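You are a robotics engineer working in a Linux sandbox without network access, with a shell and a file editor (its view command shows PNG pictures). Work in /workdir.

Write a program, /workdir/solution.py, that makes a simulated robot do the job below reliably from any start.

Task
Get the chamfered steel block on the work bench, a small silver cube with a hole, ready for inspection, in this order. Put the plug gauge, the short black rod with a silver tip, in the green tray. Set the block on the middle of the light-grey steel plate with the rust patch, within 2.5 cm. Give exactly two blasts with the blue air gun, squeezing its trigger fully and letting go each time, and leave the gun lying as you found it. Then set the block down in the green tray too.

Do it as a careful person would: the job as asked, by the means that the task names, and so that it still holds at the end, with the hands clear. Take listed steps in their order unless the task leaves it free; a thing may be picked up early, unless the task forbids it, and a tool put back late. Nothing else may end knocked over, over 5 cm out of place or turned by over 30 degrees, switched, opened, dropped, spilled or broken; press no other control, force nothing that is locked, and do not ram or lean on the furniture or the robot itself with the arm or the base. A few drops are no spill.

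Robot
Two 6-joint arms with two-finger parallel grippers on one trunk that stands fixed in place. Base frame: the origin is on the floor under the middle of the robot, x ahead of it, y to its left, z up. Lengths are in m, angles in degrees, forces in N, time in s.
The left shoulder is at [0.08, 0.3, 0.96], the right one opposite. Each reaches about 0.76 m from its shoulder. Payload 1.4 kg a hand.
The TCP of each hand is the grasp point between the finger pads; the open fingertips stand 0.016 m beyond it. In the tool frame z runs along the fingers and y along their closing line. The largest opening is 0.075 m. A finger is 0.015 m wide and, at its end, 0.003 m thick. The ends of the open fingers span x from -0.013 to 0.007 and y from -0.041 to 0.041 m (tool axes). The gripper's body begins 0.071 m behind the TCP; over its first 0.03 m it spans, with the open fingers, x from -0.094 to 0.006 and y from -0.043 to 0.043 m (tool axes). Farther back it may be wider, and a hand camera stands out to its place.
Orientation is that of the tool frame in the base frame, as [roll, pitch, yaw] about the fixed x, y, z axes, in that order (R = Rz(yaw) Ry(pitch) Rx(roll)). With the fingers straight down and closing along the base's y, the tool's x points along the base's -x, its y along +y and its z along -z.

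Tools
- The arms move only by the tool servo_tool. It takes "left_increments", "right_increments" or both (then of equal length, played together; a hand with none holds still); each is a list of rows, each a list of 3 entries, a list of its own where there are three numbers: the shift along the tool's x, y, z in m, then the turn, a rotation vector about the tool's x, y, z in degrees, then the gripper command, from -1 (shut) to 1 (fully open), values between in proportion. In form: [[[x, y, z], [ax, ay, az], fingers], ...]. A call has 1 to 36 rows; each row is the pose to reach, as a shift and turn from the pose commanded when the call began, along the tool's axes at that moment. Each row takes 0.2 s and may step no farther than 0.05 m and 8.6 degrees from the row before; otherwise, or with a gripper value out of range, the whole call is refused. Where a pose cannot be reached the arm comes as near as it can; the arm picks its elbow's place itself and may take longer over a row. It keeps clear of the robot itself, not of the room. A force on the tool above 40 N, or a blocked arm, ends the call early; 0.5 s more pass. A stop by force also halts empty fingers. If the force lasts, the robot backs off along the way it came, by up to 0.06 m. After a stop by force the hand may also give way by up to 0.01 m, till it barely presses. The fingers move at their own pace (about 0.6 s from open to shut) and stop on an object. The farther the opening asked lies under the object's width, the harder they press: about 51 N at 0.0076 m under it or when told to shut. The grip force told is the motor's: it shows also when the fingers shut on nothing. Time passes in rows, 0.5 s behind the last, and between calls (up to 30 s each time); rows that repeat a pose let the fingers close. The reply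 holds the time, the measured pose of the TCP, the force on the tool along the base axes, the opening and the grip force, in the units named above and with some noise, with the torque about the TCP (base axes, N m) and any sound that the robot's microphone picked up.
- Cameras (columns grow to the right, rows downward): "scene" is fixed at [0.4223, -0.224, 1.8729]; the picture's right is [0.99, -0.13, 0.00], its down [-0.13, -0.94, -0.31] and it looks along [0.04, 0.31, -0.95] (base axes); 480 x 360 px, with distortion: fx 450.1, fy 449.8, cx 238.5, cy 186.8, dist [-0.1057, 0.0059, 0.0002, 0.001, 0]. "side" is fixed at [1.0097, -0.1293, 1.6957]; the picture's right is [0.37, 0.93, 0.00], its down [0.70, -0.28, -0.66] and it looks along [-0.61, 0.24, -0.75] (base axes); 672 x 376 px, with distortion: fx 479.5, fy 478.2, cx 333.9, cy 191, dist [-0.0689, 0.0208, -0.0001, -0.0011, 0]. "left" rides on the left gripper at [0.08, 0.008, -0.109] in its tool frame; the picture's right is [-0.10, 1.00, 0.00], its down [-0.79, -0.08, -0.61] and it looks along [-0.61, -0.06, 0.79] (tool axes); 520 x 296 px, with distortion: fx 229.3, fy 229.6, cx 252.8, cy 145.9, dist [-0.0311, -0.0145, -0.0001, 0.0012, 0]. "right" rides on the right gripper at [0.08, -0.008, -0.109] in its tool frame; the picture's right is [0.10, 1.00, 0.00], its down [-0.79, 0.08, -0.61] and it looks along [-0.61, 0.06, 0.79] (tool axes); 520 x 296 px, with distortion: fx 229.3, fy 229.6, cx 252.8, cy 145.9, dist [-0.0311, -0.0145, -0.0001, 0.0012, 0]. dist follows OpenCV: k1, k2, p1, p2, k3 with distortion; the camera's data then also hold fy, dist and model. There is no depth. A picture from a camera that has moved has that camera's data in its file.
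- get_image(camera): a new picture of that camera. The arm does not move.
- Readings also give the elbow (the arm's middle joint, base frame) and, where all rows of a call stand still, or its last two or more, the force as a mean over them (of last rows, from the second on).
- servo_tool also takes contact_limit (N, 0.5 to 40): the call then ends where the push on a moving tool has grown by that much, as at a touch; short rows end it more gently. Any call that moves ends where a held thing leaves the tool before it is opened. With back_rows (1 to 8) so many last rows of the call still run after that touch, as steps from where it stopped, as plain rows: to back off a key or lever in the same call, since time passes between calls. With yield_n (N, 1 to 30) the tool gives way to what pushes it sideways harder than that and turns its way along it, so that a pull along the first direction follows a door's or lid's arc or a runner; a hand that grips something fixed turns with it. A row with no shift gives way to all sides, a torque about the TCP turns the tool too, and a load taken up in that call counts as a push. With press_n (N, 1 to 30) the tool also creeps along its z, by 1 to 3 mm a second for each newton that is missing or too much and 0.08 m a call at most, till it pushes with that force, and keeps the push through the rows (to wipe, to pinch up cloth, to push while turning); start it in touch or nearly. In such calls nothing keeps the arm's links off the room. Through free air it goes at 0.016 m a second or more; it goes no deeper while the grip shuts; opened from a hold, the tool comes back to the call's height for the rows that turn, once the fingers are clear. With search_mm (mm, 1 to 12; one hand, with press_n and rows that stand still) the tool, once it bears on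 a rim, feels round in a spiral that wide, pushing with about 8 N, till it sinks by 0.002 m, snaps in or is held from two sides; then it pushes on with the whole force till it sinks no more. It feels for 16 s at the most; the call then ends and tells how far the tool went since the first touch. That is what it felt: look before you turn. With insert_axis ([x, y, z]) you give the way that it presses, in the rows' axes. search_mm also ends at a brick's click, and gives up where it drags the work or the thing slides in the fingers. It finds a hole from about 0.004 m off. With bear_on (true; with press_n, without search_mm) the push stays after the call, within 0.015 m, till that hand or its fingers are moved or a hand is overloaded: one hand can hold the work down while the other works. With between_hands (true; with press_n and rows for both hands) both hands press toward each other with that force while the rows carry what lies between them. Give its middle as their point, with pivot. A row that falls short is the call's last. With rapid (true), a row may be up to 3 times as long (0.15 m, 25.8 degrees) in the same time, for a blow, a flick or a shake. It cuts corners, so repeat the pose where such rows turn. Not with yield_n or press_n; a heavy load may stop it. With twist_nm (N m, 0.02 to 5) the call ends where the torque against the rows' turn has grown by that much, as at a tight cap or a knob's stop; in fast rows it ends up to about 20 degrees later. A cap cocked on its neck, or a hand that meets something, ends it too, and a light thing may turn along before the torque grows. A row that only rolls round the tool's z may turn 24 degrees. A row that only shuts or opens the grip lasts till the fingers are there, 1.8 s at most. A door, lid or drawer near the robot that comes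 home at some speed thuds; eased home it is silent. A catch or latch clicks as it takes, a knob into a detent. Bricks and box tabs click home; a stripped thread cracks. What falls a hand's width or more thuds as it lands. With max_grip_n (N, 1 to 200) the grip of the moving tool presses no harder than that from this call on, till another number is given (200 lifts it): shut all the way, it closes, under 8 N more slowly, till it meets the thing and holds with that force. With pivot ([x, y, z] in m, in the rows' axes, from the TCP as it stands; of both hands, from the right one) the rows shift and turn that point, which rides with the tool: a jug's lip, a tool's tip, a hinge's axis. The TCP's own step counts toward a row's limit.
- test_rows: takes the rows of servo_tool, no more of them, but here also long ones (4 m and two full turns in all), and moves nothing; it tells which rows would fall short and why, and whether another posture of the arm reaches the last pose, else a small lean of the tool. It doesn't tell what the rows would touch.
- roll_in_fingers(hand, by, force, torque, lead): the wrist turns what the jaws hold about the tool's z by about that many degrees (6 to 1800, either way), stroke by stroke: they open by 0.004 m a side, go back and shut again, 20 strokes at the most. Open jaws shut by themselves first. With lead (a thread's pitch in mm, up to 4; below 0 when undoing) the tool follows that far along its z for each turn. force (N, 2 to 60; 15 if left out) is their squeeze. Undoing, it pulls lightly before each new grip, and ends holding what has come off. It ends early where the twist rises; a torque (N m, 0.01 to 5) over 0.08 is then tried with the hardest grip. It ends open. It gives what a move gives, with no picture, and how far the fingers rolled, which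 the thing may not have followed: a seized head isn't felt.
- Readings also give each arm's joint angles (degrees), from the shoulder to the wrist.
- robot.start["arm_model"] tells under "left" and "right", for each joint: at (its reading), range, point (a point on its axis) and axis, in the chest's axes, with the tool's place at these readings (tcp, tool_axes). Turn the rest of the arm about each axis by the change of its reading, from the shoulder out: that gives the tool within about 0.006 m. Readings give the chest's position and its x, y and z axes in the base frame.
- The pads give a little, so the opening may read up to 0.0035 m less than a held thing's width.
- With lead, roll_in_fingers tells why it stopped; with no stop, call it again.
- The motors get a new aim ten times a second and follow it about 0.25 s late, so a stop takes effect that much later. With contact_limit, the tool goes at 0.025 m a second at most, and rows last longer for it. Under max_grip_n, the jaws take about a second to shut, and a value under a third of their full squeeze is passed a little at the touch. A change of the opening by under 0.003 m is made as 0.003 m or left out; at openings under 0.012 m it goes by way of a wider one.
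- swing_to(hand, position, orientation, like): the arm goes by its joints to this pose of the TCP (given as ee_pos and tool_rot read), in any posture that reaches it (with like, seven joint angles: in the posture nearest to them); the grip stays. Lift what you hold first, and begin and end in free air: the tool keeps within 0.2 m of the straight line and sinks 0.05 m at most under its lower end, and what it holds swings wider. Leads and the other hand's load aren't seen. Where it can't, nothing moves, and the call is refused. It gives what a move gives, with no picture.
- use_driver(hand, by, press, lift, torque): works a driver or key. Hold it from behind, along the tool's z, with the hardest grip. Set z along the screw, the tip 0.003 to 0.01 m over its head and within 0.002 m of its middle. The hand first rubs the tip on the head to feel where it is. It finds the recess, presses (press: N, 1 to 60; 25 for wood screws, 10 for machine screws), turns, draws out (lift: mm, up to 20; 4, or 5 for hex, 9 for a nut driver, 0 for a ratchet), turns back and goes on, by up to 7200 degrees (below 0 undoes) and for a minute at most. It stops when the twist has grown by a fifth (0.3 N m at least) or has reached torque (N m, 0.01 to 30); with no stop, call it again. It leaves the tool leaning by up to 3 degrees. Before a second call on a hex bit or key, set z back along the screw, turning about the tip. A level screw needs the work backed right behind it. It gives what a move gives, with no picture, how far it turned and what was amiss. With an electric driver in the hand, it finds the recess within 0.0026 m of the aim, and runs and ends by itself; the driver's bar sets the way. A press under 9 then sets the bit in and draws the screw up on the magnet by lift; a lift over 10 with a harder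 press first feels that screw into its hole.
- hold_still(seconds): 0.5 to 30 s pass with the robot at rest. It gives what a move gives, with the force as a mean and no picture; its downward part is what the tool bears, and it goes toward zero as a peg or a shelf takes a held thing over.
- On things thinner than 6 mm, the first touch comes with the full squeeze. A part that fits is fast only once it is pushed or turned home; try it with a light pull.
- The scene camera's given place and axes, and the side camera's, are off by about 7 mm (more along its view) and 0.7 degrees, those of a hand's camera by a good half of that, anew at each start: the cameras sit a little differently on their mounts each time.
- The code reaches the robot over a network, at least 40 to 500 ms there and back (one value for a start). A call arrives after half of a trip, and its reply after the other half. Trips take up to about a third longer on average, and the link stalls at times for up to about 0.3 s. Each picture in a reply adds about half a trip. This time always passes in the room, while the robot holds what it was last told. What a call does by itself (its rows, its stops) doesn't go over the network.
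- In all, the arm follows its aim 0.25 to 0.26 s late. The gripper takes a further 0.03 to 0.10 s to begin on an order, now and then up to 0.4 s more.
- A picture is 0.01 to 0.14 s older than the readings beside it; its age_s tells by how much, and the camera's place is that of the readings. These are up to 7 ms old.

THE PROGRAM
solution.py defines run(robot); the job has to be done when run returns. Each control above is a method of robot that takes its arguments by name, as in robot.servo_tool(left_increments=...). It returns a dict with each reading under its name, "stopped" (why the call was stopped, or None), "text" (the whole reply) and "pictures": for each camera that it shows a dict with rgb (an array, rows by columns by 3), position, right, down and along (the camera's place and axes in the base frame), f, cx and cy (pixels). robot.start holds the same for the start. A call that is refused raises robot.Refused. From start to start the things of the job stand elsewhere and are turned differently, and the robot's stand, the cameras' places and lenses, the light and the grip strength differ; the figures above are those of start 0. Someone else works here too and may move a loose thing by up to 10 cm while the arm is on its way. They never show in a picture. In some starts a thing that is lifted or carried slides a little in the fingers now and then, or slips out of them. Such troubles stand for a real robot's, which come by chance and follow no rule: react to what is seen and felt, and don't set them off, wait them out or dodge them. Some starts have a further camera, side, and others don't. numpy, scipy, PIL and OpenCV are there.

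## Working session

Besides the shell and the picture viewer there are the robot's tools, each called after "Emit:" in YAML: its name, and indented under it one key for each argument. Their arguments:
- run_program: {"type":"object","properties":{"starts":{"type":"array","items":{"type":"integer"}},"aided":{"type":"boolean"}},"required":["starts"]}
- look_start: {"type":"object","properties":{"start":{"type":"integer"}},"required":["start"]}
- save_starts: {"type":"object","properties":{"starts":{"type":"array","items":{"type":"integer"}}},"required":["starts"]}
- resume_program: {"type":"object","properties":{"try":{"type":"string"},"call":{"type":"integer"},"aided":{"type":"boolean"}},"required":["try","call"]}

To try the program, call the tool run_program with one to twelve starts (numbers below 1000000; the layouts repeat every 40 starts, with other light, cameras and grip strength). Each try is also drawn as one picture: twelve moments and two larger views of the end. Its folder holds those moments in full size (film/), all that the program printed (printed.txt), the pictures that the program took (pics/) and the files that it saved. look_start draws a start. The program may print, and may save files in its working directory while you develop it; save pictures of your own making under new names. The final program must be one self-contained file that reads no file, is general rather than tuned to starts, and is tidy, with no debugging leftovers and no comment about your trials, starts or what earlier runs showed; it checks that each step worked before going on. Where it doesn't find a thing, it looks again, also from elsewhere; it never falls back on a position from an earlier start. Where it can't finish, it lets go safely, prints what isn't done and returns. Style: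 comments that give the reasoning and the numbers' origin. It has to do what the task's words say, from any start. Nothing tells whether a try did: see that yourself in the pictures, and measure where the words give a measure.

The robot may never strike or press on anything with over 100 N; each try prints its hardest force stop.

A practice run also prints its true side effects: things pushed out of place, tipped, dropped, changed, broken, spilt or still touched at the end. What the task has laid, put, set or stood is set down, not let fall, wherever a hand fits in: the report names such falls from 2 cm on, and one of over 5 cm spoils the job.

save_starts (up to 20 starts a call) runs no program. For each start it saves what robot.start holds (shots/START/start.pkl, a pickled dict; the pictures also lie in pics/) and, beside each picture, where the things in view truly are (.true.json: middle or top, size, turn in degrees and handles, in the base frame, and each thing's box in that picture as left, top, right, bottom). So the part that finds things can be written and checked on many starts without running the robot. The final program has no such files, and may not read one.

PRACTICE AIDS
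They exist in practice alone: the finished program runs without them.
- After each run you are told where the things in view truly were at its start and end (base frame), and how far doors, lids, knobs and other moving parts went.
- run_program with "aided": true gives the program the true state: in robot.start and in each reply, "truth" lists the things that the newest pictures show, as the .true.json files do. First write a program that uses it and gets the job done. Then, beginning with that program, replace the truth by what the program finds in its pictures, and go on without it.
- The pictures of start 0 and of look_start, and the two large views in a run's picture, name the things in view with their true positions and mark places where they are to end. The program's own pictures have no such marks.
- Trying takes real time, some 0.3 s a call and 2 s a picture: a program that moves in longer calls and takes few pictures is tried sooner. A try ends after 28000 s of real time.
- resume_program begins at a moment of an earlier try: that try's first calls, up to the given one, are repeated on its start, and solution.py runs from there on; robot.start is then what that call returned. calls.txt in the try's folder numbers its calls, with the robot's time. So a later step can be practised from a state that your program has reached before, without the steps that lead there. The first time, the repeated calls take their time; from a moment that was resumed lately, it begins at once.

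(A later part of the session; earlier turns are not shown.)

Emit:
run_program:
  starts: [200,203,207,210,216,218,219,222,223,227,228,229]

```text
start 200: the program ran to its end; ended at 225 s after 163 calls; force stops 0; side effects: none; picture: runs/039_start200/film.png
truly, at the start (base frame, m): plug gauge middle [0.51, 0.0, 0.925], turned 180.0 degrees; green tray middle [0.56, 0.175, 0.914], turned -180.0 degrees; chamfered steel block middle [0.614, -0.118, 0.918], turned -118.0 degrees; steel plate middle [0.51, 0.0, 0.908], turned -90.0 degrees; blue air gun trigger middle [0.536, -0.18, 0.91], turned to -0.0 degrees (shut 0.0, open 14.0); green tray top [0.56, 0.175, 0.902], turned 179.0 degrees; steel slug middle [0.471, 0.48, 0.908], turned 180.0 degrees; steel slug middle [0.49, 0.461, 0.908], turned 180.0 degrees; air blow gun middle [0.503, -0.195, 0.911], turned -4.0 degrees; scrap tin middle [0.49, 0.48, 0.93], turned -180.0 degrees; steel slug middle [0.49, 0.499, 0.908], turned -180.0 degrees; steel slug middle [0.509, 0.48, 0.908], turned 180.0 degrees; wire brush middle [0.58, 0.66, 0.92], turned -100.0 degrees; vice jaw middle [0.738, 0.36, 0.943], slid to 0.0 (shut -0.03, open 0.052)
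truly, at the end (base frame, m): plug gauge middle [0.605, 0.14, 0.912], turned 172.0 degrees; green tray middle [0.56, 0.175, 0.914], turned -180.0 degrees; chamfered steel block middle [0.501, 0.143, 0.922], turned -111.0 degrees; steel plate middle [0.51, 0.0, 0.908], turned -90.0 degrees; blue air gun trigger middle [0.535, -0.186, 0.91], turned to -0.0 degrees (shut 0.0, open 14.0); green tray top [0.56, 0.175, 0.902], turned 179.0 degrees; steel slug middle [0.471, 0.48, 0.908], turned 180.0 degrees; scrap tin middle [0.49, 0.48, 0.93], turned -180.0 degrees; steel slug middle [0.49, 0.461, 0.908], turned 180.0 degrees; steel slug middle [0.49, 0.499, 0.908], turned -180.0 degrees; steel slug middle [0.509, 0.48, 0.908], turned 180.0 degrees; air blow gun middle [0.501, -0.198, 0.911], turned -9.0 degrees; wire brush middle [0.58, 0.66, 0.92], turned -100.0 degrees; vice jaw middle [0.738, 0.36, 0.943], slid to 0.0 (shut -0.03, open 0.052)
truly, parts that move: blue air gun trigger turns from 0 (shut) to 14 (open) degrees: -0 at the start, -0 to 14 on the way, -0 at the end; vice jaw slides from -30 (shut) to 52 (open) mm: 0 at the start, 0 to 0 on the way, 0 at the end; vice crank turns from 0 (shut) to 360 (open) degrees: 0 at the start, 0 to 0 on the way, 0 at the end
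Done: the plug gauge and the block are in the tray, and two blasts were given.

start 203: the program ran to its end; ended at 219 s after 158 calls; force stops 0; side effects: none; picture: runs/039_start203/film.png
truly, at the start (base frame, m): plug gauge middle [0.51, -0.05, 0.925], turned 180.0 degrees; green tray middle [0.56, 0.125, 0.914], turned -180.0 degrees; chamfered steel block middle [0.664, -0.168, 0.918], turned -132.0 degrees; steel plate middle [0.51, -0.05, 0.908], turned -90.0 degrees; blue air gun trigger middle [0.536, -0.23, 0.91], turned to -0.0 degrees (shut 0.0, open 14.0); green tray top [0.56, 0.125, 0.902], turned 179.0 degrees; steel slug middle [0.471, 0.43, 0.908], turned 180.0 degrees; scrap tin middle [0.49, 0.43, 0.93], turned -180.0 degrees; steel slug middle [0.49, 0.449, 0.908], turned -180.0 degrees; air blow gun middle [0.503, -0.245, 0.911], turned -4.0 degrees; steel slug middle [0.509, 0.43, 0.908], turned 180.0 degrees; wire brush middle [0.58, 0.61, 0.92], turned -100.0 degrees; vice jaw middle [0.738, 0.31, 0.943], slid to 0.0 (shut -0.03, open 0.052)
truly, at the end (base frame, m): plug gauge middle [0.606, 0.085, 0.912], turned 177.0 degrees; green tray middle [0.56, 0.125, 0.914], turned -180.0 degrees; chamfered steel block middle [0.506, 0.088, 0.922], turned -117.0 degrees; steel plate middle [0.51, -0.05, 0.908], turned -90.0 degrees; blue air gun trigger middle [0.537, -0.242, 0.91], turned to -0.0 degrees (shut 0.0, open 14.0); green tray top [0.56, 0.125, 0.902], turned 179.0 degrees; steel slug middle [0.471, 0.43, 0.908], turned 180.0 degrees; scrap tin middle [0.49, 0.43, 0.93], turned -180.0 degrees; steel slug middle [0.49, 0.449, 0.908], turned -180.0 degrees; steel slug middle [0.509, 0.43, 0.908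], turned 180.0 degrees; air blow gun middle [0.502, -0.248, 0.911], turned -18.0 degrees; wire brush middle [0.58, 0.61, 0.92], turned -100.0 degrees; vice jaw middle [0.738, 0.31, 0.943], slid to 0.0 (shut -0.03, open 0.052)
truly, parts that move: blue air gun trigger turns from 0 (shut) to 14 (open) degrees: -0 at the start, -0 to 14 on the way, -0 at the end; vice jaw slides from -30 (shut) to 52 (open) mm: 0 at the start, 0 to 0 on the way, 0 at the end; vice crank turns from 0 (shut) to 360 (open) degrees: 0 at the start, 0 to 0 on the way, 0 at the end
Done: the plug gauge and the block are in the tray, and two blasts were given.

start 207: the program ran to its end; ended at 449 s after 318 calls; force stops 0; side effects: block done tipped; picture: runs/039_start207/film.png
truly, at the start (base frame, m): plug gauge middle [0.51, -0.05, 0.925], turned 180.0 degrees; green tray middle [0.573, 0.156, 0.914], turned -24.0 degrees; chamfered steel block middle [0.682, -0.147, 0.918], turned 116.0 degrees; steel plate middle [0.51, -0.05, 0.908], turned -90.0 degrees; blue air gun trigger middle [0.536, -0.23, 0.91], turned to -0.0 degrees (shut 0.0, open 14.0); green tray top [0.573, 0.156, 0.902], turned -25.0 degrees; scrap tin middle [0.49, 0.43, 0.93], turned -180.0 degrees; air blow gun middle [0.503, -0.245, 0.911], turned -4.0 degrees; wire brush middle [0.58, 0.61, 0.92], turned -100.0 degrees; vice jaw middle [0.738, 0.31, 0.943], slid to 0.0 (shut -0.03, open 0.052)
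truly, at the end (base frame, m): plug gauge middle [0.517, 0.137, 0.912], turned 150.0 degrees; green tray middle [0.574, 0.157, 0.914], turned -24.0 degrees; chamfered steel block middle [0.598, 0.092, 0.925], turned 116.0 degrees; steel plate middle [0.511, -0.054, 0.908], turned -88.0 degrees; blue air gun trigger middle [0.533, -0.232, 0.91], turned to -0.0 degrees (shut 0.0, open 14.0); green tray top [0.574, 0.157, 0.902], turned -25.0 degrees; steel slug middle [0.471, 0.43, 0.908], turned 180.0 degrees; scrap tin middle [0.49, 0.43, 0.93], turned -180.0 degrees; steel slug middle [0.49, 0.411, 0.908], turned 180.0 degrees; steel slug middle [0.49, 0.449, 0.908], turned -180.0 degrees; steel slug middle [0.509, 0.43, 0.908], turned 180.0 degrees; air blow gun middle [0.498, -0.242, 0.911], turned -12.0 degrees; wire brush middle [0.58, 0.61, 0.92], turned -100.0 degrees; vice jaw middle [0.738, 0.31, 0.943], slid to 0.0 (shut -0.03, open 0.052)
truly, parts that move: blue air gun trigger turns from 0 (shut) to 14 (open) degrees: -0 at the start, -0 to 14 on the way, -0 at the end; vice jaw slides from -30 (shut) to 52 (open) mm: 0 at the start, 0 to 0 on the way, 0 at the end; vice crank turns from 0 (shut) to 360 (open) degrees: 0 at the start, 0 to 0 on the way, 0 at the end
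Looking again: stopped in row 3 (left hand): the held thing left the tool; the commanded pose is now the measured one
Looking again: stopped in row 3 (left hand): the held thing left the tool; the commanded pose is now the measured one
Done: the plug gauge and the block are in the tray, and two blasts were given.

start 210: the program ran to its end; ended at 363 s after 258 calls; force stops 0; side effects: none; picture: runs/039_start210/film.png
truly, at the start (base frame, m): plug gauge middle [0.61, 0.0, 0.925], turned 180.0 degrees; green tray middle [0.64, 0.204, 0.914], turned -11.0 degrees; chamfered steel block middle [0.807, -0.112, 0.918], turned -129.0 degrees; steel plate middle [0.61, 0.0, 0.908], turned -90.0 degrees; blue air gun trigger middle [0.636, -0.18, 0.91], turned to -0.0 degrees (shut 0.0, open 14.0); green tray top [0.64, 0.204, 0.902], turned -12.0 degrees; air blow gun middle [0.603, -0.195, 0.911], turned -4.0 degrees; scrap tin middle [0.59, 0.48, 0.93], turned -180.0 degrees; wire brush middle [0.68, 0.66, 0.92], turned -100.0 degrees
truly, at the end (base frame, m): plug gauge middle [0.634, 0.155, 0.912], turned 166.0 degrees; green tray middle [0.64, 0.204, 0.914], turned -11.0 degrees; chamfered steel block middle [0.635, 0.231, 0.922], turned -96.0 degrees; steel plate middle [0.61, 0.0, 0.908], turned -90.0 degrees; blue air gun trigger middle [0.628, -0.179, 0.91], turned to -0.0 degrees (shut 0.0, open 14.0); green tray top [0.64, 0.204, 0.902], turned -12.0 degrees; scrap tin middle [0.59, 0.48, 0.93], turned -180.0 degrees; air blow gun middle [0.594, -0.192, 0.911], turned -8.0 degrees; wire brush middle [0.68, 0.66, 0.92], turned -100.0 degrees
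truly, parts that move: blue air gun trigger turns from 0 (shut) to 14 (open) degrees: -0 at the start, -0 to 14 on the way, -0 at the end; vice jaw slides from -30 (shut) to 52 (open) mm: 0 at the start, 0 to 0 on the way, 0 at the end; vice crank turns from 0 (shut) to 360 (open) degrees: 0 at the start, 0 to 0 on the way, 0 at the end
Looking again: the air gun isn't where it was
Done: the plug gauge and the block are in the tray, and two blasts were given.

start 216: the program ran to its end; ended at 205 s after 159 calls; force stops 0; side effects: none; picture: runs/039_start216/film.png
truly, at the start (base frame, m): plug gauge middle [0.51, 0.0, 0.925], turned 180.0 degrees; green tray middle [0.56, 0.175, 0.914], turned -180.0 degrees; chamfered steel block middle [0.529, -0.115, 0.918], turned -5.0 degrees; steel plate middle [0.51, 0.0, 0.908], turned -90.0 degrees; blue air gun trigger middle [0.536, -0.18, 0.91], turned to -0.0 degrees (shut 0.0, open 14.0); green tray top [0.56, 0.175, 0.902], turned 179.0 degrees; steel slug middle [0.471, 0.48, 0.908], turned 180.0 degrees; steel slug middle [0.49, 0.461, 0.908], turned 180.0 degrees; air blow gun middle [0.503, -0.195, 0.911], turned -4.0 degrees; scrap tin middle [0.49, 0.48, 0.93], turned -180.0 degrees; steel slug middle [0.49, 0.499, 0.908], turned -180.0 degrees; steel slug middle [0.509, 0.48, 0.908], turned 180.0 degrees; wire brush middle [0.58, 0.66, 0.92], turned -100.0 degrees; vice jaw middle [0.738, 0.36, 0.943], slid to 0.0 (shut -0.03, open 0.052)
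truly, at the end (base frame, m): plug gauge middle [0.608, 0.124, 0.912], turned 173.0 degrees; green tray middle [0.56, 0.175, 0.914], turned -180.0 degrees; chamfered steel block middle [0.502, 0.141, 0.922], turned -19.0 degrees; steel plate middle [0.51, 0.0, 0.908], turned -90.0 degrees; blue air gun trigger middle [0.539, -0.183, 0.91], turned to -0.0 degrees (shut 0.0, open 14.0); green tray top [0.56, 0.175, 0.902], turned 179.0 degrees; steel slug middle [0.471, 0.48, 0.908], turned 180.0 degrees; scrap tin middle [0.49, 0.48, 0.93], turned -180.0 degrees; steel slug middle [0.49, 0.461, 0.908], turned 180.0 degrees; steel slug middle [0.49, 0.499, 0.908], turned -180.0 degrees; steel slug middle [0.509, 0.48, 0.908], turned 180.0 degrees; air blow gun middle [0.505, -0.194, 0.911], turned -11.0 degrees; wire brush middle [0.58, 0.66, 0.92], turned -100.0 degrees; vice jaw middle [0.738, 0.36, 0.943], slid to 0.0 (shut -0.03, open 0.052)
truly, parts that move: blue air gun trigger turns from 0 (shut) to 14 (open) degrees: -0 at the start, -0 to 14 on the way, -0 at the end; vice jaw slides from -30 (shut) to 52 (open) mm: 0 at the start, 0 to 0 on the way, 0 at the end; vice crank turns from 0 (shut) to 360 (open) degrees: 0 at the start, 0 to 0 on the way, 0 at the end
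Done: the plug gauge and the block are in the tray, and two blasts were given.

start 218: the program ran to its end; ended at 268 s after 164 calls; force stops 0; side effects: none; picture: runs/039_start218/film.png
truly, at the start (base frame, m): plug gauge middle [0.56, 0.0, 0.925], turned 180.0 degrees; green tray middle [0.655, 0.195, 0.914], turned 171.0 degrees; chamfered steel block middle [0.533, -0.102, 0.918], turned -120.0 degrees; steel plate middle [0.56, 0.0, 0.908], turned -90.0 degrees; blue air gun trigger middle [0.586, -0.18, 0.91], turned to -0.0 degrees (shut 0.0, open 14.0); green tray top [0.655, 0.195, 0.902], turned 170.0 degrees; air blow gun middle [0.553, -0.195, 0.911], turned -4.0 degrees; steel slug middle [0.521, 0.48, 0.908], turned 180.0 degrees; scrap tin middle [0.54, 0.48, 0.93], turned -180.0 degrees; steel slug middle [0.559, 0.48, 0.908], turned 180.0 degrees; steel slug middle [0.54, 0.499, 0.908], turned -180.0 degrees; vice jaw middle [0.788, 0.36, 0.943], slid to 0.0 (shut -0.03, open 0.052); wire brush middle [0.63, 0.66, 0.92], turned -100.0 degrees
truly, at the end (base frame, m): plug gauge middle [0.651, 0.159, 0.912], turned 166.0 degrees; green tray middle [0.655, 0.195, 0.914], turned 171.0 degrees; chamfered steel block middle [0.603, 0.233, 0.922], turned -98.0 degrees; steel plate middle [0.56, 0.0, 0.908], turned -90.0 degrees; blue air gun trigger middle [0.583, -0.186, 0.91], turned to -0.0 degrees (shut 0.0, open 14.0); green tray top [0.655, 0.195, 0.902], turned 170.0 degrees; steel slug middle [0.521, 0.48, 0.908], turned 180.0 degrees; scrap tin middle [0.54, 0.48, 0.93], turned -180.0 degrees; steel slug middle [0.54, 0.499, 0.908], turned -180.0 degrees; steel slug middle [0.559, 0.48, 0.908],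 turned 180.0 degrees; air blow gun middle [0.548, -0.197, 0.911], turned -9.0 degrees; wire brush middle [0.63, 0.66, 0.92], turned -100.0 degrees
truly, parts that move: blue air gun trigger turns from 0 (shut) to 14 (open) degrees: -0 at the start, -0 to 14 on the way, -0 at the end; vice jaw slides from -30 (shut) to 52 (open) mm: 0 at the start, 0 to 0 on the way, 0 at the end; vice crank turns from 0 (shut) to 360 (open) degrees: 0 at the start, 0 to 0 on the way, 0 at the end
Done: the plug gauge and the block are in the tray, and two blasts were given.

start 219: the program ran to its end; ended at 246 s after 173 calls; force stops 0; side effects: none; picture: runs/039_start219/film.png
truly, at the start (base frame, m): plug gauge middle [0.51, 0.0, 0.925], turned 180.0 degrees; green tray middle [0.508, 0.227, 0.914], turned -87.0 degrees; chamfered steel block middle [0.681, -0.146, 0.918], turned -91.0 degrees; steel plate middle [0.51, 0.0, 0.908], turned -90.0 degrees; blue air gun trigger middle [0.536, -0.18, 0.91], turned to -0.0 degrees (shut 0.0, open 14.0); green tray top [0.508, 0.227, 0.902], turned -88.0 degrees; steel slug middle [0.471, 0.48, 0.908], turned 180.0 degrees; steel slug middle [0.49, 0.461, 0.908], turned 180.0 degrees; air blow gun middle [0.503, -0.194, 0.911], turned -5.0 degrees; scrap tin middle [0.49, 0.48, 0.93], turned -180.0 degrees; steel slug middle [0.49, 0.499, 0.908], turned -180.0 degrees; steel slug middle [0.509, 0.48, 0.908], turned 180.0 degrees; wire brush middle [0.58, 0.66, 0.92], turned -100.0 degrees; vice jaw middle [0.738, 0.36, 0.943], slid to 0.0 (shut -0.03, open 0.052)
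truly, at the end (base frame, m): plug gauge middle [0.523, 0.161, 0.912], turned 173.0 degrees; green tray middle [0.508, 0.227, 0.914], turned -87.0 degrees; chamfered steel block middle [0.52, 0.226, 0.922], turned -9.0 degrees; steel plate middle [0.51, 0.0, 0.908], turned -90.0 degrees; blue air gun trigger middle [0.532, -0.185, 0.91], turned to -0.0 degrees (shut 0.0, open 14.0); green tray top [0.508, 0.227, 0.902], turned -88.0 degrees; steel slug middle [0.471, 0.48, 0.908], turned 180.0 degrees; scrap tin middle [0.49, 0.48, 0.93], turned -180.0 degrees; steel slug middle [0.49, 0.461, 0.908], turned 180.0 degrees; steel slug middle [0.49, 0.499, 0.908], turned -180.0 degrees; steel slug middle [0.509, 0.48, 0.908], turned 180.0 degrees; air blow gun middle [0.498, -0.197, 0.911], turned -8.0 degrees; wire brush middle [0.58, 0.66, 0.92], turned -100.0 degrees; vice jaw middle [0.738, 0.36, 0.943], slid to 0.0 (shut -0.03, open 0.052)
truly, parts that move: blue air gun trigger turns from 0 (shut) to 14 (open) degrees: -0 at the start, -0 to 14 on the way, -0 at the end; vice jaw slides from -30 (shut) to 52 (open) mm: 0 at the start, 0 to 0 on the way, 0 at the end; vice crank turns from 0 (shut) to 360 (open) degrees: 0 at the start, 0 to 0 on the way, 0 at the end
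Looking again: the block isn't where it was
Done: the plug gauge and the block are in the tray, and two blasts were given.

start 222: the program ran to its end; ended at 308 s after 194 calls; force stops 0; side effects: none; picture: runs/039_start222/film.png
truly, at the start (base frame, m): plug gauge middle [0.51, 0.0, 0.925], turned 180.0 degrees; green tray middle [0.56, 0.175, 0.914], turned -180.0 degrees; chamfered steel block middle [0.62, -0.126, 0.918], turned -153.0 degrees; steel plate middle [0.51, 0.0, 0.908], turned -90.0 degrees; blue air gun trigger middle [0.536, -0.18, 0.91], turned to -0.0 degrees (shut 0.0, open 14.0); green tray top [0.56, 0.175, 0.902], turned 179.0 degrees; steel slug middle [0.471, 0.48, 0.908], turned 180.0 degrees; air blow gun middle [0.503, -0.195, 0.911], turned -4.0 degrees; scrap tin middle [0.49, 0.48, 0.93], turned -180.0 degrees; steel slug middle [0.49, 0.499, 0.908], turned -180.0 degrees; wire brush middle [0.58, 0.66, 0.92], turned -100.0 degrees; vice jaw middle [0.738, 0.36, 0.943], slid to 0.0 (shut -0.03, open 0.052)
truly, at the end (base frame, m): plug gauge middle [0.605, 0.139, 0.912], turned 173.0 degrees; green tray middle [0.56, 0.175, 0.914], turned -180.0 degrees; chamfered steel block middle [0.499, 0.144, 0.922], turned -110.0 degrees; steel plate middle [0.51, 0.0, 0.908], turned -90.0 degrees; blue air gun trigger middle [0.53, -0.185, 0.91], turned to -0.0 degrees (shut 0.0, open 14.0); green tray top [0.56, 0.175, 0.902], turned 179.0 degrees; steel slug middle [0.471, 0.48, 0.908], turned 180.0 degrees; scrap tin middle [0.49, 0.48, 0.93], turned -180.0 degrees; steel slug middle [0.49, 0.499, 0.908], turned -180.0 degrees; air blow gun middle [0.497, -0.2, 0.911], turned -5.0 degrees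; wire brush middle [0.58, 0.66, 0.92], turned -100.0 degrees; vice jaw middle [0.738, 0.36, 0.943], slid to 0.0 (shut -0.03, open 0.052)
truly, parts that move: blue air gun trigger turns from 0 (shut) to 14 (open) degrees: -0 at the start, -0 to 14 on the way, -0 at the end; vice jaw slides from -30 (shut) to 52 (open) mm: 0 at the start, 0 to 0 on the way, 0 at the end; vice crank turns from 0 (shut) to 360 (open) degrees: 0 at the start, 0 to 0 on the way, 0 at the end
Looking again: stopped in row 1 (right hand): the held thing left the tool; the commanded pose is now the measured one
Looking again: the block isn't where it was
Done: the plug gauge and the block are in the tray, and two blasts were given.

start 223: the program ran to its end; ended at 209 s after 157 calls; force stops 0; side effects: none; picture: runs/039_start223/film.png
truly, at the start (base frame, m): plug gauge middle [0.51, -0.05, 0.925], turned 180.0 degrees; green tray middle [0.536, 0.146, 0.914], turned 5.0 degrees; chamfered steel block middle [0.474, -0.162, 0.918], turned -116.0 degrees; steel plate middle [0.51, -0.05, 0.908], turned -90.0 degrees; blue air gun trigger middle [0.536, -0.23, 0.91], turned to -0.0 degrees (shut 0.0, open 14.0); green tray top [0.536, 0.146, 0.902], turned 4.0 degrees; steel slug middle [0.471, 0.43, 0.908], turned 180.0 degrees; steel slug middle [0.49, 0.411, 0.908], turned 180.0 degrees; scrap tin middle [0.49, 0.43, 0.93], turned -180.0 degrees; steel slug middle [0.49, 0.449, 0.908], turned -180.0 degrees; steel slug middle [0.509, 0.43, 0.908], turned 180.0 degrees; air blow gun middle [0.503, -0.245, 0.911], turned -4.0 degrees; wire brush middle [0.58, 0.61, 0.92], turned -100.0 degrees; vice jaw middle [0.738, 0.31, 0.943], slid to 0.0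 (shut -0.03, open 0.052)
truly, at the end (base frame, m): plug gauge middle [0.588, 0.112, 0.912], turned 180.0 degrees; green tray middle [0.536, 0.146, 0.914], turned 5.0 degrees; chamfered steel block middle [0.487, 0.104, 0.922], turned -113.0 degrees; steel plate middle [0.51, -0.05, 0.908], turned -90.0 degrees; blue air gun trigger middle [0.529, -0.232, 0.91], turned to -0.0 degrees (shut 0.0, open 14.0); green tray top [0.536, 0.146, 0.902], turned 4.0 degrees; scrap tin middle [0.49, 0.43, 0.93], turned -180.0 degrees; steel slug middle [0.49, 0.411, 0.908], turned 180.0 degrees; air blow gun middle [0.495, -0.244, 0.911], turned -10.0 degrees; wire brush middle [0.58, 0.61, 0.92], turned -100.0 degrees; vice jaw middle [0.738, 0.31, 0.943], slid to 0.0 (shut -0.03, open 0.052)
truly, parts that move: blue air gun trigger turns from 0 (shut) to 14 (open) degrees: -0 at the start, -0 to 14 on the way, -0 at the end; vice jaw slides from -30 (shut) to 52 (open) mm: 0 at the start, 0 to 0 on the way, 0 at the end; vice crank turns from 0 (shut) to 360 (open) degrees: 0 at the start, 0 to 0 on the way, 0 at the end
Done: the plug gauge and the block are in the tray, and two blasts were given.

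start 227: the program ran to its end; ended at 313 s after 179 calls; force stops 0; side effects: none; picture: runs/039_start227/film.png
truly, at the start (base frame, m): plug gauge middle [0.61, 0.0, 0.925], turned 180.0 degrees; green tray middle [0.635, 0.184, 0.914], turned -174.0 degrees; chamfered steel block middle [0.615, -0.119, 0.918], turned -64.0 degrees; steel plate middle [0.61, 0.0, 0.908], turned -90.0 degrees; blue air gun trigger middle [0.636, -0.18, 0.91], turned to -0.0 degrees (shut 0.0, open 14.0); green tray top [0.635, 0.184, 0.902], turned -175.0 degrees; steel slug middle [0.571, 0.48, 0.908], turned 180.0 degrees; air blow gun middle [0.603, -0.195, 0.911], turned -4.0 degrees; scrap tin middle [0.59, 0.48, 0.93], turned -180.0 degrees; steel slug middle [0.59, 0.499, 0.908], turned -180.0 degrees; steel slug middle [0.609, 0.48, 0.908], turned 180.0 degrees; wire brush middle [0.68, 0.66, 0.92], turned -100.0 degrees; vice jaw middle [0.838, 0.36, 0.943], slid to 0.0 (shut -0.03, open 0.052)
truly, at the end (base frame, m): plug gauge middle [0.689, 0.161, 0.912], turned 156.0 degrees; green tray middle [0.635, 0.184, 0.914], turned -174.0 degrees; chamfered steel block middle [0.587, 0.141, 0.922], turned -6.0 degrees; steel plate middle [0.61, 0.0, 0.908], turned -90.0 degrees; blue air gun trigger middle [0.63, -0.181, 0.91], turned to -0.0 degrees (shut 0.0, open 14.0); green tray top [0.635, 0.184, 0.902], turned -175.0 degrees; steel slug middle [0.571, 0.48, 0.908], turned 180.0 degrees; scrap tin middle [0.59, 0.48, 0.93], turned -180.0 degrees; steel slug middle [0.59, 0.499, 0.908], turned -180.0 degrees; steel slug middle [0.609, 0.48, 0.908], turned 180.0 degrees; air blow gun middle [0.596, -0.194, 0.911], turned -8.0 degrees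; wire brush middle [0.68, 0.66, 0.92], turned -100.0 degrees
truly, parts that move: blue air gun trigger turns from 0 (shut) to 14 (open) degrees: -0 at the start, -0 to 14 on the way, -0 at the end; vice jaw slides from -30 (shut) to 52 (open) mm: 0 at the start, 0 to 0 on the way, 0 at the end; vice crank turns from 0 (shut) to 360 (open) degrees: 0 at the start, 0 to 0 on the way, 0 at the end
Done: the plug gauge and the block are in the tray, and two blasts were given.

start 228: the program ran to its end; ended at 267 s after 164 calls; force stops 0; side effects: none; picture: runs/039_start228/film.png
truly, at the start (base frame, m): plug gauge middle [0.51, -0.05, 0.925], turned 180.0 degrees; green tray middle [0.551, 0.125, 0.914], turned 4.0 degrees; chamfered steel block middle [0.627, -0.045, 0.918], turned 44.0 degrees; steel plate middle [0.51, -0.05, 0.908], turned -90.0 degrees; blue air gun trigger middle [0.536, -0.23, 0.91], turned to -0.0 degrees (shut 0.0, open 14.0); green tray top [0.551, 0.125, 0.902], turned 3.0 degrees; steel slug middle [0.471, 0.43, 0.908], turned 180.0 degrees; steel slug middle [0.49, 0.411, 0.908], turned 180.0 degrees; scrap tin middle [0.49, 0.43, 0.93], turned -180.0 degrees; steel slug middle [0.49, 0.449, 0.908], turned -180.0 degrees; steel slug middle [0.509, 0.43, 0.908], turned 180.0 degrees; air blow gun middle [0.503, -0.245, 0.911], turned -4.0 degrees; wire brush middle [0.58, 0.61, 0.92], turned -100.0 degrees; vice jaw middle [0.738, 0.31, 0.943], slid to 0.0 (shut -0.03, open 0.052)
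truly, at the end (base frame, m): plug gauge middle [0.598, 0.09, 0.912], turned -180.0 degrees; green tray middle [0.551, 0.125, 0.914], turned 4.0 degrees; chamfered steel block middle [0.494, 0.084, 0.922], turned 65.0 degrees; steel plate middle [0.51, -0.05, 0.908], turned -90.0 degrees; blue air gun trigger middle [0.539, -0.225, 0.91], turned to -0.0 degrees (shut 0.0, open 14.0); green tray top [0.551, 0.125, 0.902], turned 3.0 degrees; steel slug middle [0.471, 0.43, 0.908], turned 180.0 degrees; scrap tin middle [0.49, 0.43, 0.93], turned -180.0 degrees; steel slug middle [0.49, 0.411, 0.908], turned 180.0 degrees; steel slug middle [0.49, 0.449, 0.908], turned -180.0 degrees; steel slug middle [0.509, 0.43, 0.908], turned 180.0 degrees; air blow gun middle [0.505, -0.236, 0.911], turned -10.0 degrees; wire brush middle [0.58, 0.61, 0.92], turned -100.0 degrees; vice jaw middle [0.738, 0.31, 0.943], slid to 0.0 (shut -0.03, open 0.052)
truly, parts that move: blue air gun trigger turns from 0 (shut) to 14 (open) degrees: -0 at the start, -0 to 14 on the way, -0 at the end; vice jaw slides from -30 (shut) to 52 (open) mm: 0 at the start, 0 to 0 on the way, 0 at the end; vice crank turns from 0 (shut) to 360 (open) degrees: 0 at the start, 0 to 0 on the way, 0 at the end
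Done: the plug gauge and the block are in the tray, and two blasts were given.

start 229: the program ran to its end; ended at 287 s after 230 calls; force stops 0; side effects: none; picture: runs/039_start229/film.png
truly, at the start (base frame, m): plug gauge middle [0.61, 0.0, 0.925], turned 180.0 degrees; green tray middle [0.647, 0.209, 0.914], turned -23.0 degrees; chamfered steel block middle [0.798, -0.074, 0.918], turned -151.0 degrees; steel plate middle [0.61, 0.0, 0.908], turned -90.0 degrees; blue air gun trigger middle [0.636, -0.18, 0.91], turned to -0.0 degrees (shut 0.0, open 14.0); green tray top [0.647, 0.209, 0.902], turned -24.0 degrees; steel slug middle [0.571, 0.48, 0.908], turned 180.0 degrees; steel slug middle [0.59, 0.461, 0.908], turned 180.0 degrees; air blow gun middle [0.603, -0.195, 0.911], turned -4.0 degrees; scrap tin middle [0.59, 0.48, 0.93], turned -180.0 degrees; steel slug middle [0.59, 0.499, 0.908], turned -180.0 degrees; steel slug middle [0.609, 0.48, 0.908], turned 180.0 degrees; wire brush middle [0.68, 0.66, 0.92], turned -100.0 degrees; vice jaw middle [0.838, 0.36, 0.943], slid to 0.0 (shut -0.03, open 0.052)
truly, at the end (base frame, m): plug gauge middle [0.632, 0.173, 0.912], turned 156.0 degrees; green tray middle [0.647, 0.209, 0.914], turned -23.0 degrees; chamfered steel block middle [0.648, 0.241, 0.922], turned -108.0 degrees; steel plate middle [0.61, 0.0, 0.908], turned -90.0 degrees; blue air gun trigger middle [0.631, -0.181, 0.91], turned to -0.0 degrees (shut 0.0, open 14.0); green tray top [0.647, 0.209, 0.902], turned -24.0 degrees; steel slug middle [0.571, 0.48, 0.908], turned 180.0 degrees; scrap tin middle [0.59, 0.48, 0.93], turned -180.0 degrees; steel slug middle [0.59, 0.461, 0.908],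 turned 180.0 degrees; steel slug middle [0.59, 0.499, 0.908], turned -180.0 degrees; steel slug middle [0.609, 0.48, 0.908], turned 180.0 degrees; air blow gun middle [0.596, -0.191, 0.911], turned -12.0 degrees; wire brush middle [0.68, 0.66, 0.92], turned -100.0 degrees
truly, parts that move: blue air gun trigger turns from 0 (shut) to 14 (open) degrees: -0 at the start, -0 to 14 on the way, -0 at the end; vice jaw slides from -30 (shut) to 52 (open) mm: 0 at the start, 0 to 0 on the way, 0 at the end; vice crank turns from 0 (shut) to 360 (open) degrees: 0 at the start, 0 to 0 on the way, 0 at the end
Looking again: the plug gauge isn't where it was
Done: the plug gauge and the block are in the tray, and two blasts were given.
```

```bash
cd /workdir/dev; python3 rep.py 39 | grep -E "207|222|210"; grep -E "^(SURVEY|PLAN|!!)|left the tool" ../runs/039_start207/log.txt | sed -E 's/plate \[.*plug gauge/g/' | cut -c1-170; echo; for f in ../runs/*/log.txt; do awk -v f=$(basename $(dirname $f)) '/^PLAN/{p=$2">"$(NF>0?3:3); n=0} /^ fingers 0 /{t=$4; a=$6" "$7" "$8} /move.*left the tool/{if(f>="015")print f,p,"grip",t,a,"| lost",$3,$5,$6,$7}' $f; done | cut -c1-120
```

```text
039_start222 [p>t l c0.9 t35] 0.81 0.79 op15.1 2^43 0^44 1^48 2^50 F0.75/1 dz-1.3 [b>p r c0.9 t35] 0.76 0.74 op42.0 !! put stopped in row 1 (right hand): the held thing left the tool; the commanded pose is  [b>p r c0.2 t40] 0.14 ab0.20/4 !! put the block isn't where it was [b>p r c1.4 t48] 0.69 0.67 op42.0 0^30 3^35 3^36 Fnone dz-0.7 [GUN right tilt 30 head 35] 0.73 0.69 ab1.00/1 <click> op37.0 <click> op36.4 [b>t l c0.7 t30] 0.83 0.79 op41.7 2^44 2^50 2^45 2^44 F0.77/1 dz-1.6 gunyaw ['354'] ['353']
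039_start210 [p>t l c1.9 t48] 0.50 F0.82/2 0.58 op14.9 3^48 3^39 1^45 4^41 F0.75/1 dz-1.0 [NONE] [DRAG right tilt 80 xz [-0.16  0.93 -0.34] way [-50.   1.  -0.]] 0.73 0.67 dz-1.3 [NONE] [DRAG right tilt 68 xz [ 0.24 -0.92 -0.32] way [-50.   0.  -0.]] 0.72 0.71 dz-2.4 [NONE] [DRAG right tilt 60 xz [ 0.09 -0.95 -0.3 ] way [-48.  12.  -0.]] 0.78 0.73 dz-3.8 [b>p r c3.3 t52] 0.54 0.53 op42.2 2^42 2^36 1^34 F0.86/0 dz0.6 [GUN right tilt 40 head 35] 0.66 ab1.01/2 0.64 ab0.78/9 !! blow the air gun isn't where it was [GUN right tilt 40 head 35] 0.66 0.65 ab0.82/7 ab1.00/0 <click> op37.8 <click> op37.8 [b>t l c1.9 t48] 0.56 LOOKFAIL 0.41 Fnone op41.8 1^49 1^44 4^45 5^43 4^38 F0.73/0 dz-0.6 gunyaw ['353'] ['349']
039_start207 [p>t l c1.2 t40] 0.72 0.73 op16.8 1^42 !! put stopped in row 3 (left hand): the held thing left the tool; the commanded pose is n [p>t l c21.0 t35] [SPREAD left tilt 30 at [-76.  -1.  21.]] 0.81 0.79 op0.0 [p>t l c9.9 t35] [SPREAD left tilt 30 at [-77.  -4.  21.]] 0.85 0.82 op0.0 [p>t l c8.5 t35] 0.83 0.72 op16.8 0^44 0^47 1^44 F0.81/0 dz-3.1 [b>p r c1.8 t48] 0.74 0.65 op41.8 2^33 4^35 3^34 3^35 F0.86/1 dz0.2 [GUN right tilt 30 head 35] 0.74 0.70 ab1.00/0 <click> op38.0 <click> op38.2 [b>t l c1.2 t40] 0.74 0.61 op42.0 2^41 1^47 !! put stopped in row 3 (left hand): the held thing left the tool; the commanded pose is n Fnone Fnone Fnone Fnone Fnone Fnone Fnone Fnone F0.52/107 [b>t r c4.1 t55] 0.30 Fnone 0.11 ab1.03/0 op42.0 1^43 1^61 9^41 10^53 10^53 F0.81/1 dz5.5 gunyaw ['354'] ['347']
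SURVEY g [516. -48. 916.] -0 s0.90 | block [ 689. -144.  900.] 26 s0.86
PLAN plug gauge tray left cost 1.2 tilt 40 grasp [-18.   0.  19.] spot [45. 45.  4.] swing -29 open 55
   jl [ 0.1 -0.6 -0.  -0.1  0.2  0.2] bend 56 rows 3 dt 2.1 F [-0. -1. -1.] stopped in row 3 (left hand): the held thing left the tool; the commanded pose is now the meas
  move l t67.2 at [503.1  14.1 960.8] tilt 40.2 lead [0. 0. 0.] op 0.0 stopped in row 3 (left hand): the held thing left the tool; the commanded pose is now the measured 
!! put stopped in row 3 (left hand): the held thing left the tool; the commanded pose is now the measured one
SURVEY g [520.  13. 900.] 355 s0.84 | block [ 689. -144.  900.] 27 s0.86
PLAN plug gauge tray left cost 21.0 tilt 35 grasp [-40.   7.  19.] spot [45. 45.  4.] swing -24 open 25
SURVEY g [519.  15. 900.] 355 s0.90 | block [ 689. -144.  900.] 27 s0.86
PLAN plug gauge tray left cost 9.9 tilt 35 grasp [-40.   3.  19.] spot [45. 45.  4.] swing -25 open 25
SURVEY g [520.  14. 900.] 354 s0.93 | block [ 689. -144.  900.] 27 s0.86
PLAN plug gauge tray left cost 8.5 tilt 35 grasp [-40.   4.  19.] spot [45. 45.  4.] swing -23 open 25
SURVEY g [521. 139. 904.] 329 s0.93 | block [ 689. -144.  900.] 26 s0.86
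PLAN block plate right cost 1.8 tilt 48 grasp [-4. -1. 30.] spot [ 0.  0. 16.] swing 31 open 75
SURVEY g [521. 139. 904.] 330 s0.93 | block [521. -49. 916.] 49 s0.80
SURVEY g [522. 139. 904.] 329 s0.93 | block [521. -49. 916.] 48 s0.80
PLAN block tray left cost 1.2 tilt 40 grasp [-3.  3. 26.] spot [-60.  30.   4.] swing 23 open 75
   jl [ 0.3 -0.4 -0.5 -0.4 -0.7 -0.1] bend 28 rows 3 dt 2.2 F [ 0. -0.  1.] stopped in row 3 (left hand): the held thing left the tool; the commanded pose is now the meas
  move l t312.5 at [592.   46.7 998.6] tilt 45.2 lead [0. 0. 0.] op 0.0 stopped in row 3 (left hand): the held thing left the tool; the commanded pose is now the measured
!! put stopped in row 3 (left hand): the held thing left the tool; the commanded pose is now the measured one
SURVEY g [521. 138. 904.] 330 s0.94 | block [583.  37. 917.] 60 s0.52 lean39
PLAN block tray right cost 4.1 tilt 55 grasp [-10. -17.  26.] spot [-60.  45.   4.] swing -34 open 75
SURVEY g [523. 140. 904.] 329 s0.93 | block [603.  94. 904.] 27 s0.67

018_start4 block>tray grip t180.5 [599.6 93.6 942.9] | lost t185.8 [ 627.2 97.
025_start60 block>tray grip t227.8 [510. -63.7 942.2] | lost t233.8 [553.6 49.8 998.2]
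025_start60 block>tray grip t343.1 [537.6 -3.2 933.2] | lost t348.5 [ 541.9 3.7
026_start22 plug>gauge grip t111.7 [486.5 3.4 936.7] | lost t116.4 [559.7 115. 965.
026_start22 plug>gauge grip t172.9 [511.7 55. 936.6] | lost t175.4 [513.3 53.4 964.5]
026_start22 block>plate grip t320.6 [536. 21.3 925.8] | lost t326.1 [436.6 50.3 997.9]
029_start22 plug>gauge grip t63.2 [483.6 17.2 936.7] | lost t69.1 [543.5 131. 970.8]
030_start22 plug>gauge grip t57.8 [483.3 15.9 935.5] | lost t61.5 [483.7 14.7 965.4]
030_start38 plug>gauge grip t56.5 [539.9 67.1 938. | lost t59.9 [540.4 66.1 968.
030_start38 plug>gauge grip t89.3 [538. 52.9 936.2] | lost t91.5 [540.3 49.3 958.4]
033_start55 block>plate grip t147.6 [701.8 105.8 926.2] | lost t155.2 [ 707.4 104.7
034_start68 plug>gauge grip t62.9 [495.9 -50.8 934.3] | lost t67.6 [496.5 -51.5 962.3]
034_start71 block>tray grip t190.3 [616. 4.8 941.8] | lost t195.1 [607. 8.5 976.5]
034_start71 block>tray grip t224.9 [596.4 15.9 940.1] | lost t233.2 [ 606.9 81.
034_start74 plug>gauge grip t60.3 [547.4 -27.7 934.8] | lost t63.6 [551.1 -31.7 976.5]
035_start84 block>plate grip t112.7 [ 653.5 -129.7 | lost t122.1 [ 642.7 -65.8
036_start26 block>plate grip t104.5 [ 680.1 -201.4 | lost t113.4 [ 629.6 -153.
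036_start26 block>tray grip t237.4 [495.9 24.2 938.9] | lost t241.5 [496.3 22.3 985.5]
036_start6 plug>gauge grip t60.9 [507. -53.9 934. | lost t66.5 [544.7 -2.6 958.4]
036_start9 block>tray grip t170.8 [521.6 21.9 942.5] | lost t174.9 [531.9 15.5 987.6]
036_start9 block>tray grip t450.9 [518.5 19.5 942.9] | lost t456.7 [ 546.3 105.8
037_start9 plug>gauge grip t185.5 [557.4 79.7 919.7] | lost t193.2 [591.8 151. 965.3]
038_start13 block>tray grip t150.0 [500.8 13.3 944.2] | lost t161.6 [ 501.3 109.3
038_start21 block>plate grip t145.7 [679.9 -57.3 925.6] | lost t151.4 [676.3 -59.4 969.5]
039_start207 plug>gauge grip t62.5 [499.4 -49. 933.2] | lost t67.2 [503.1 14.1 960.8]
039_start207 block>tray grip t303.1 [517.9 -46.5 941.5] | lost t312.5 [592. 46.7 998.6]
039_start222 block>plate grip t121.9 [ 618.4 -130.5 | lost t129.1 [ 613.4 -130.7
```

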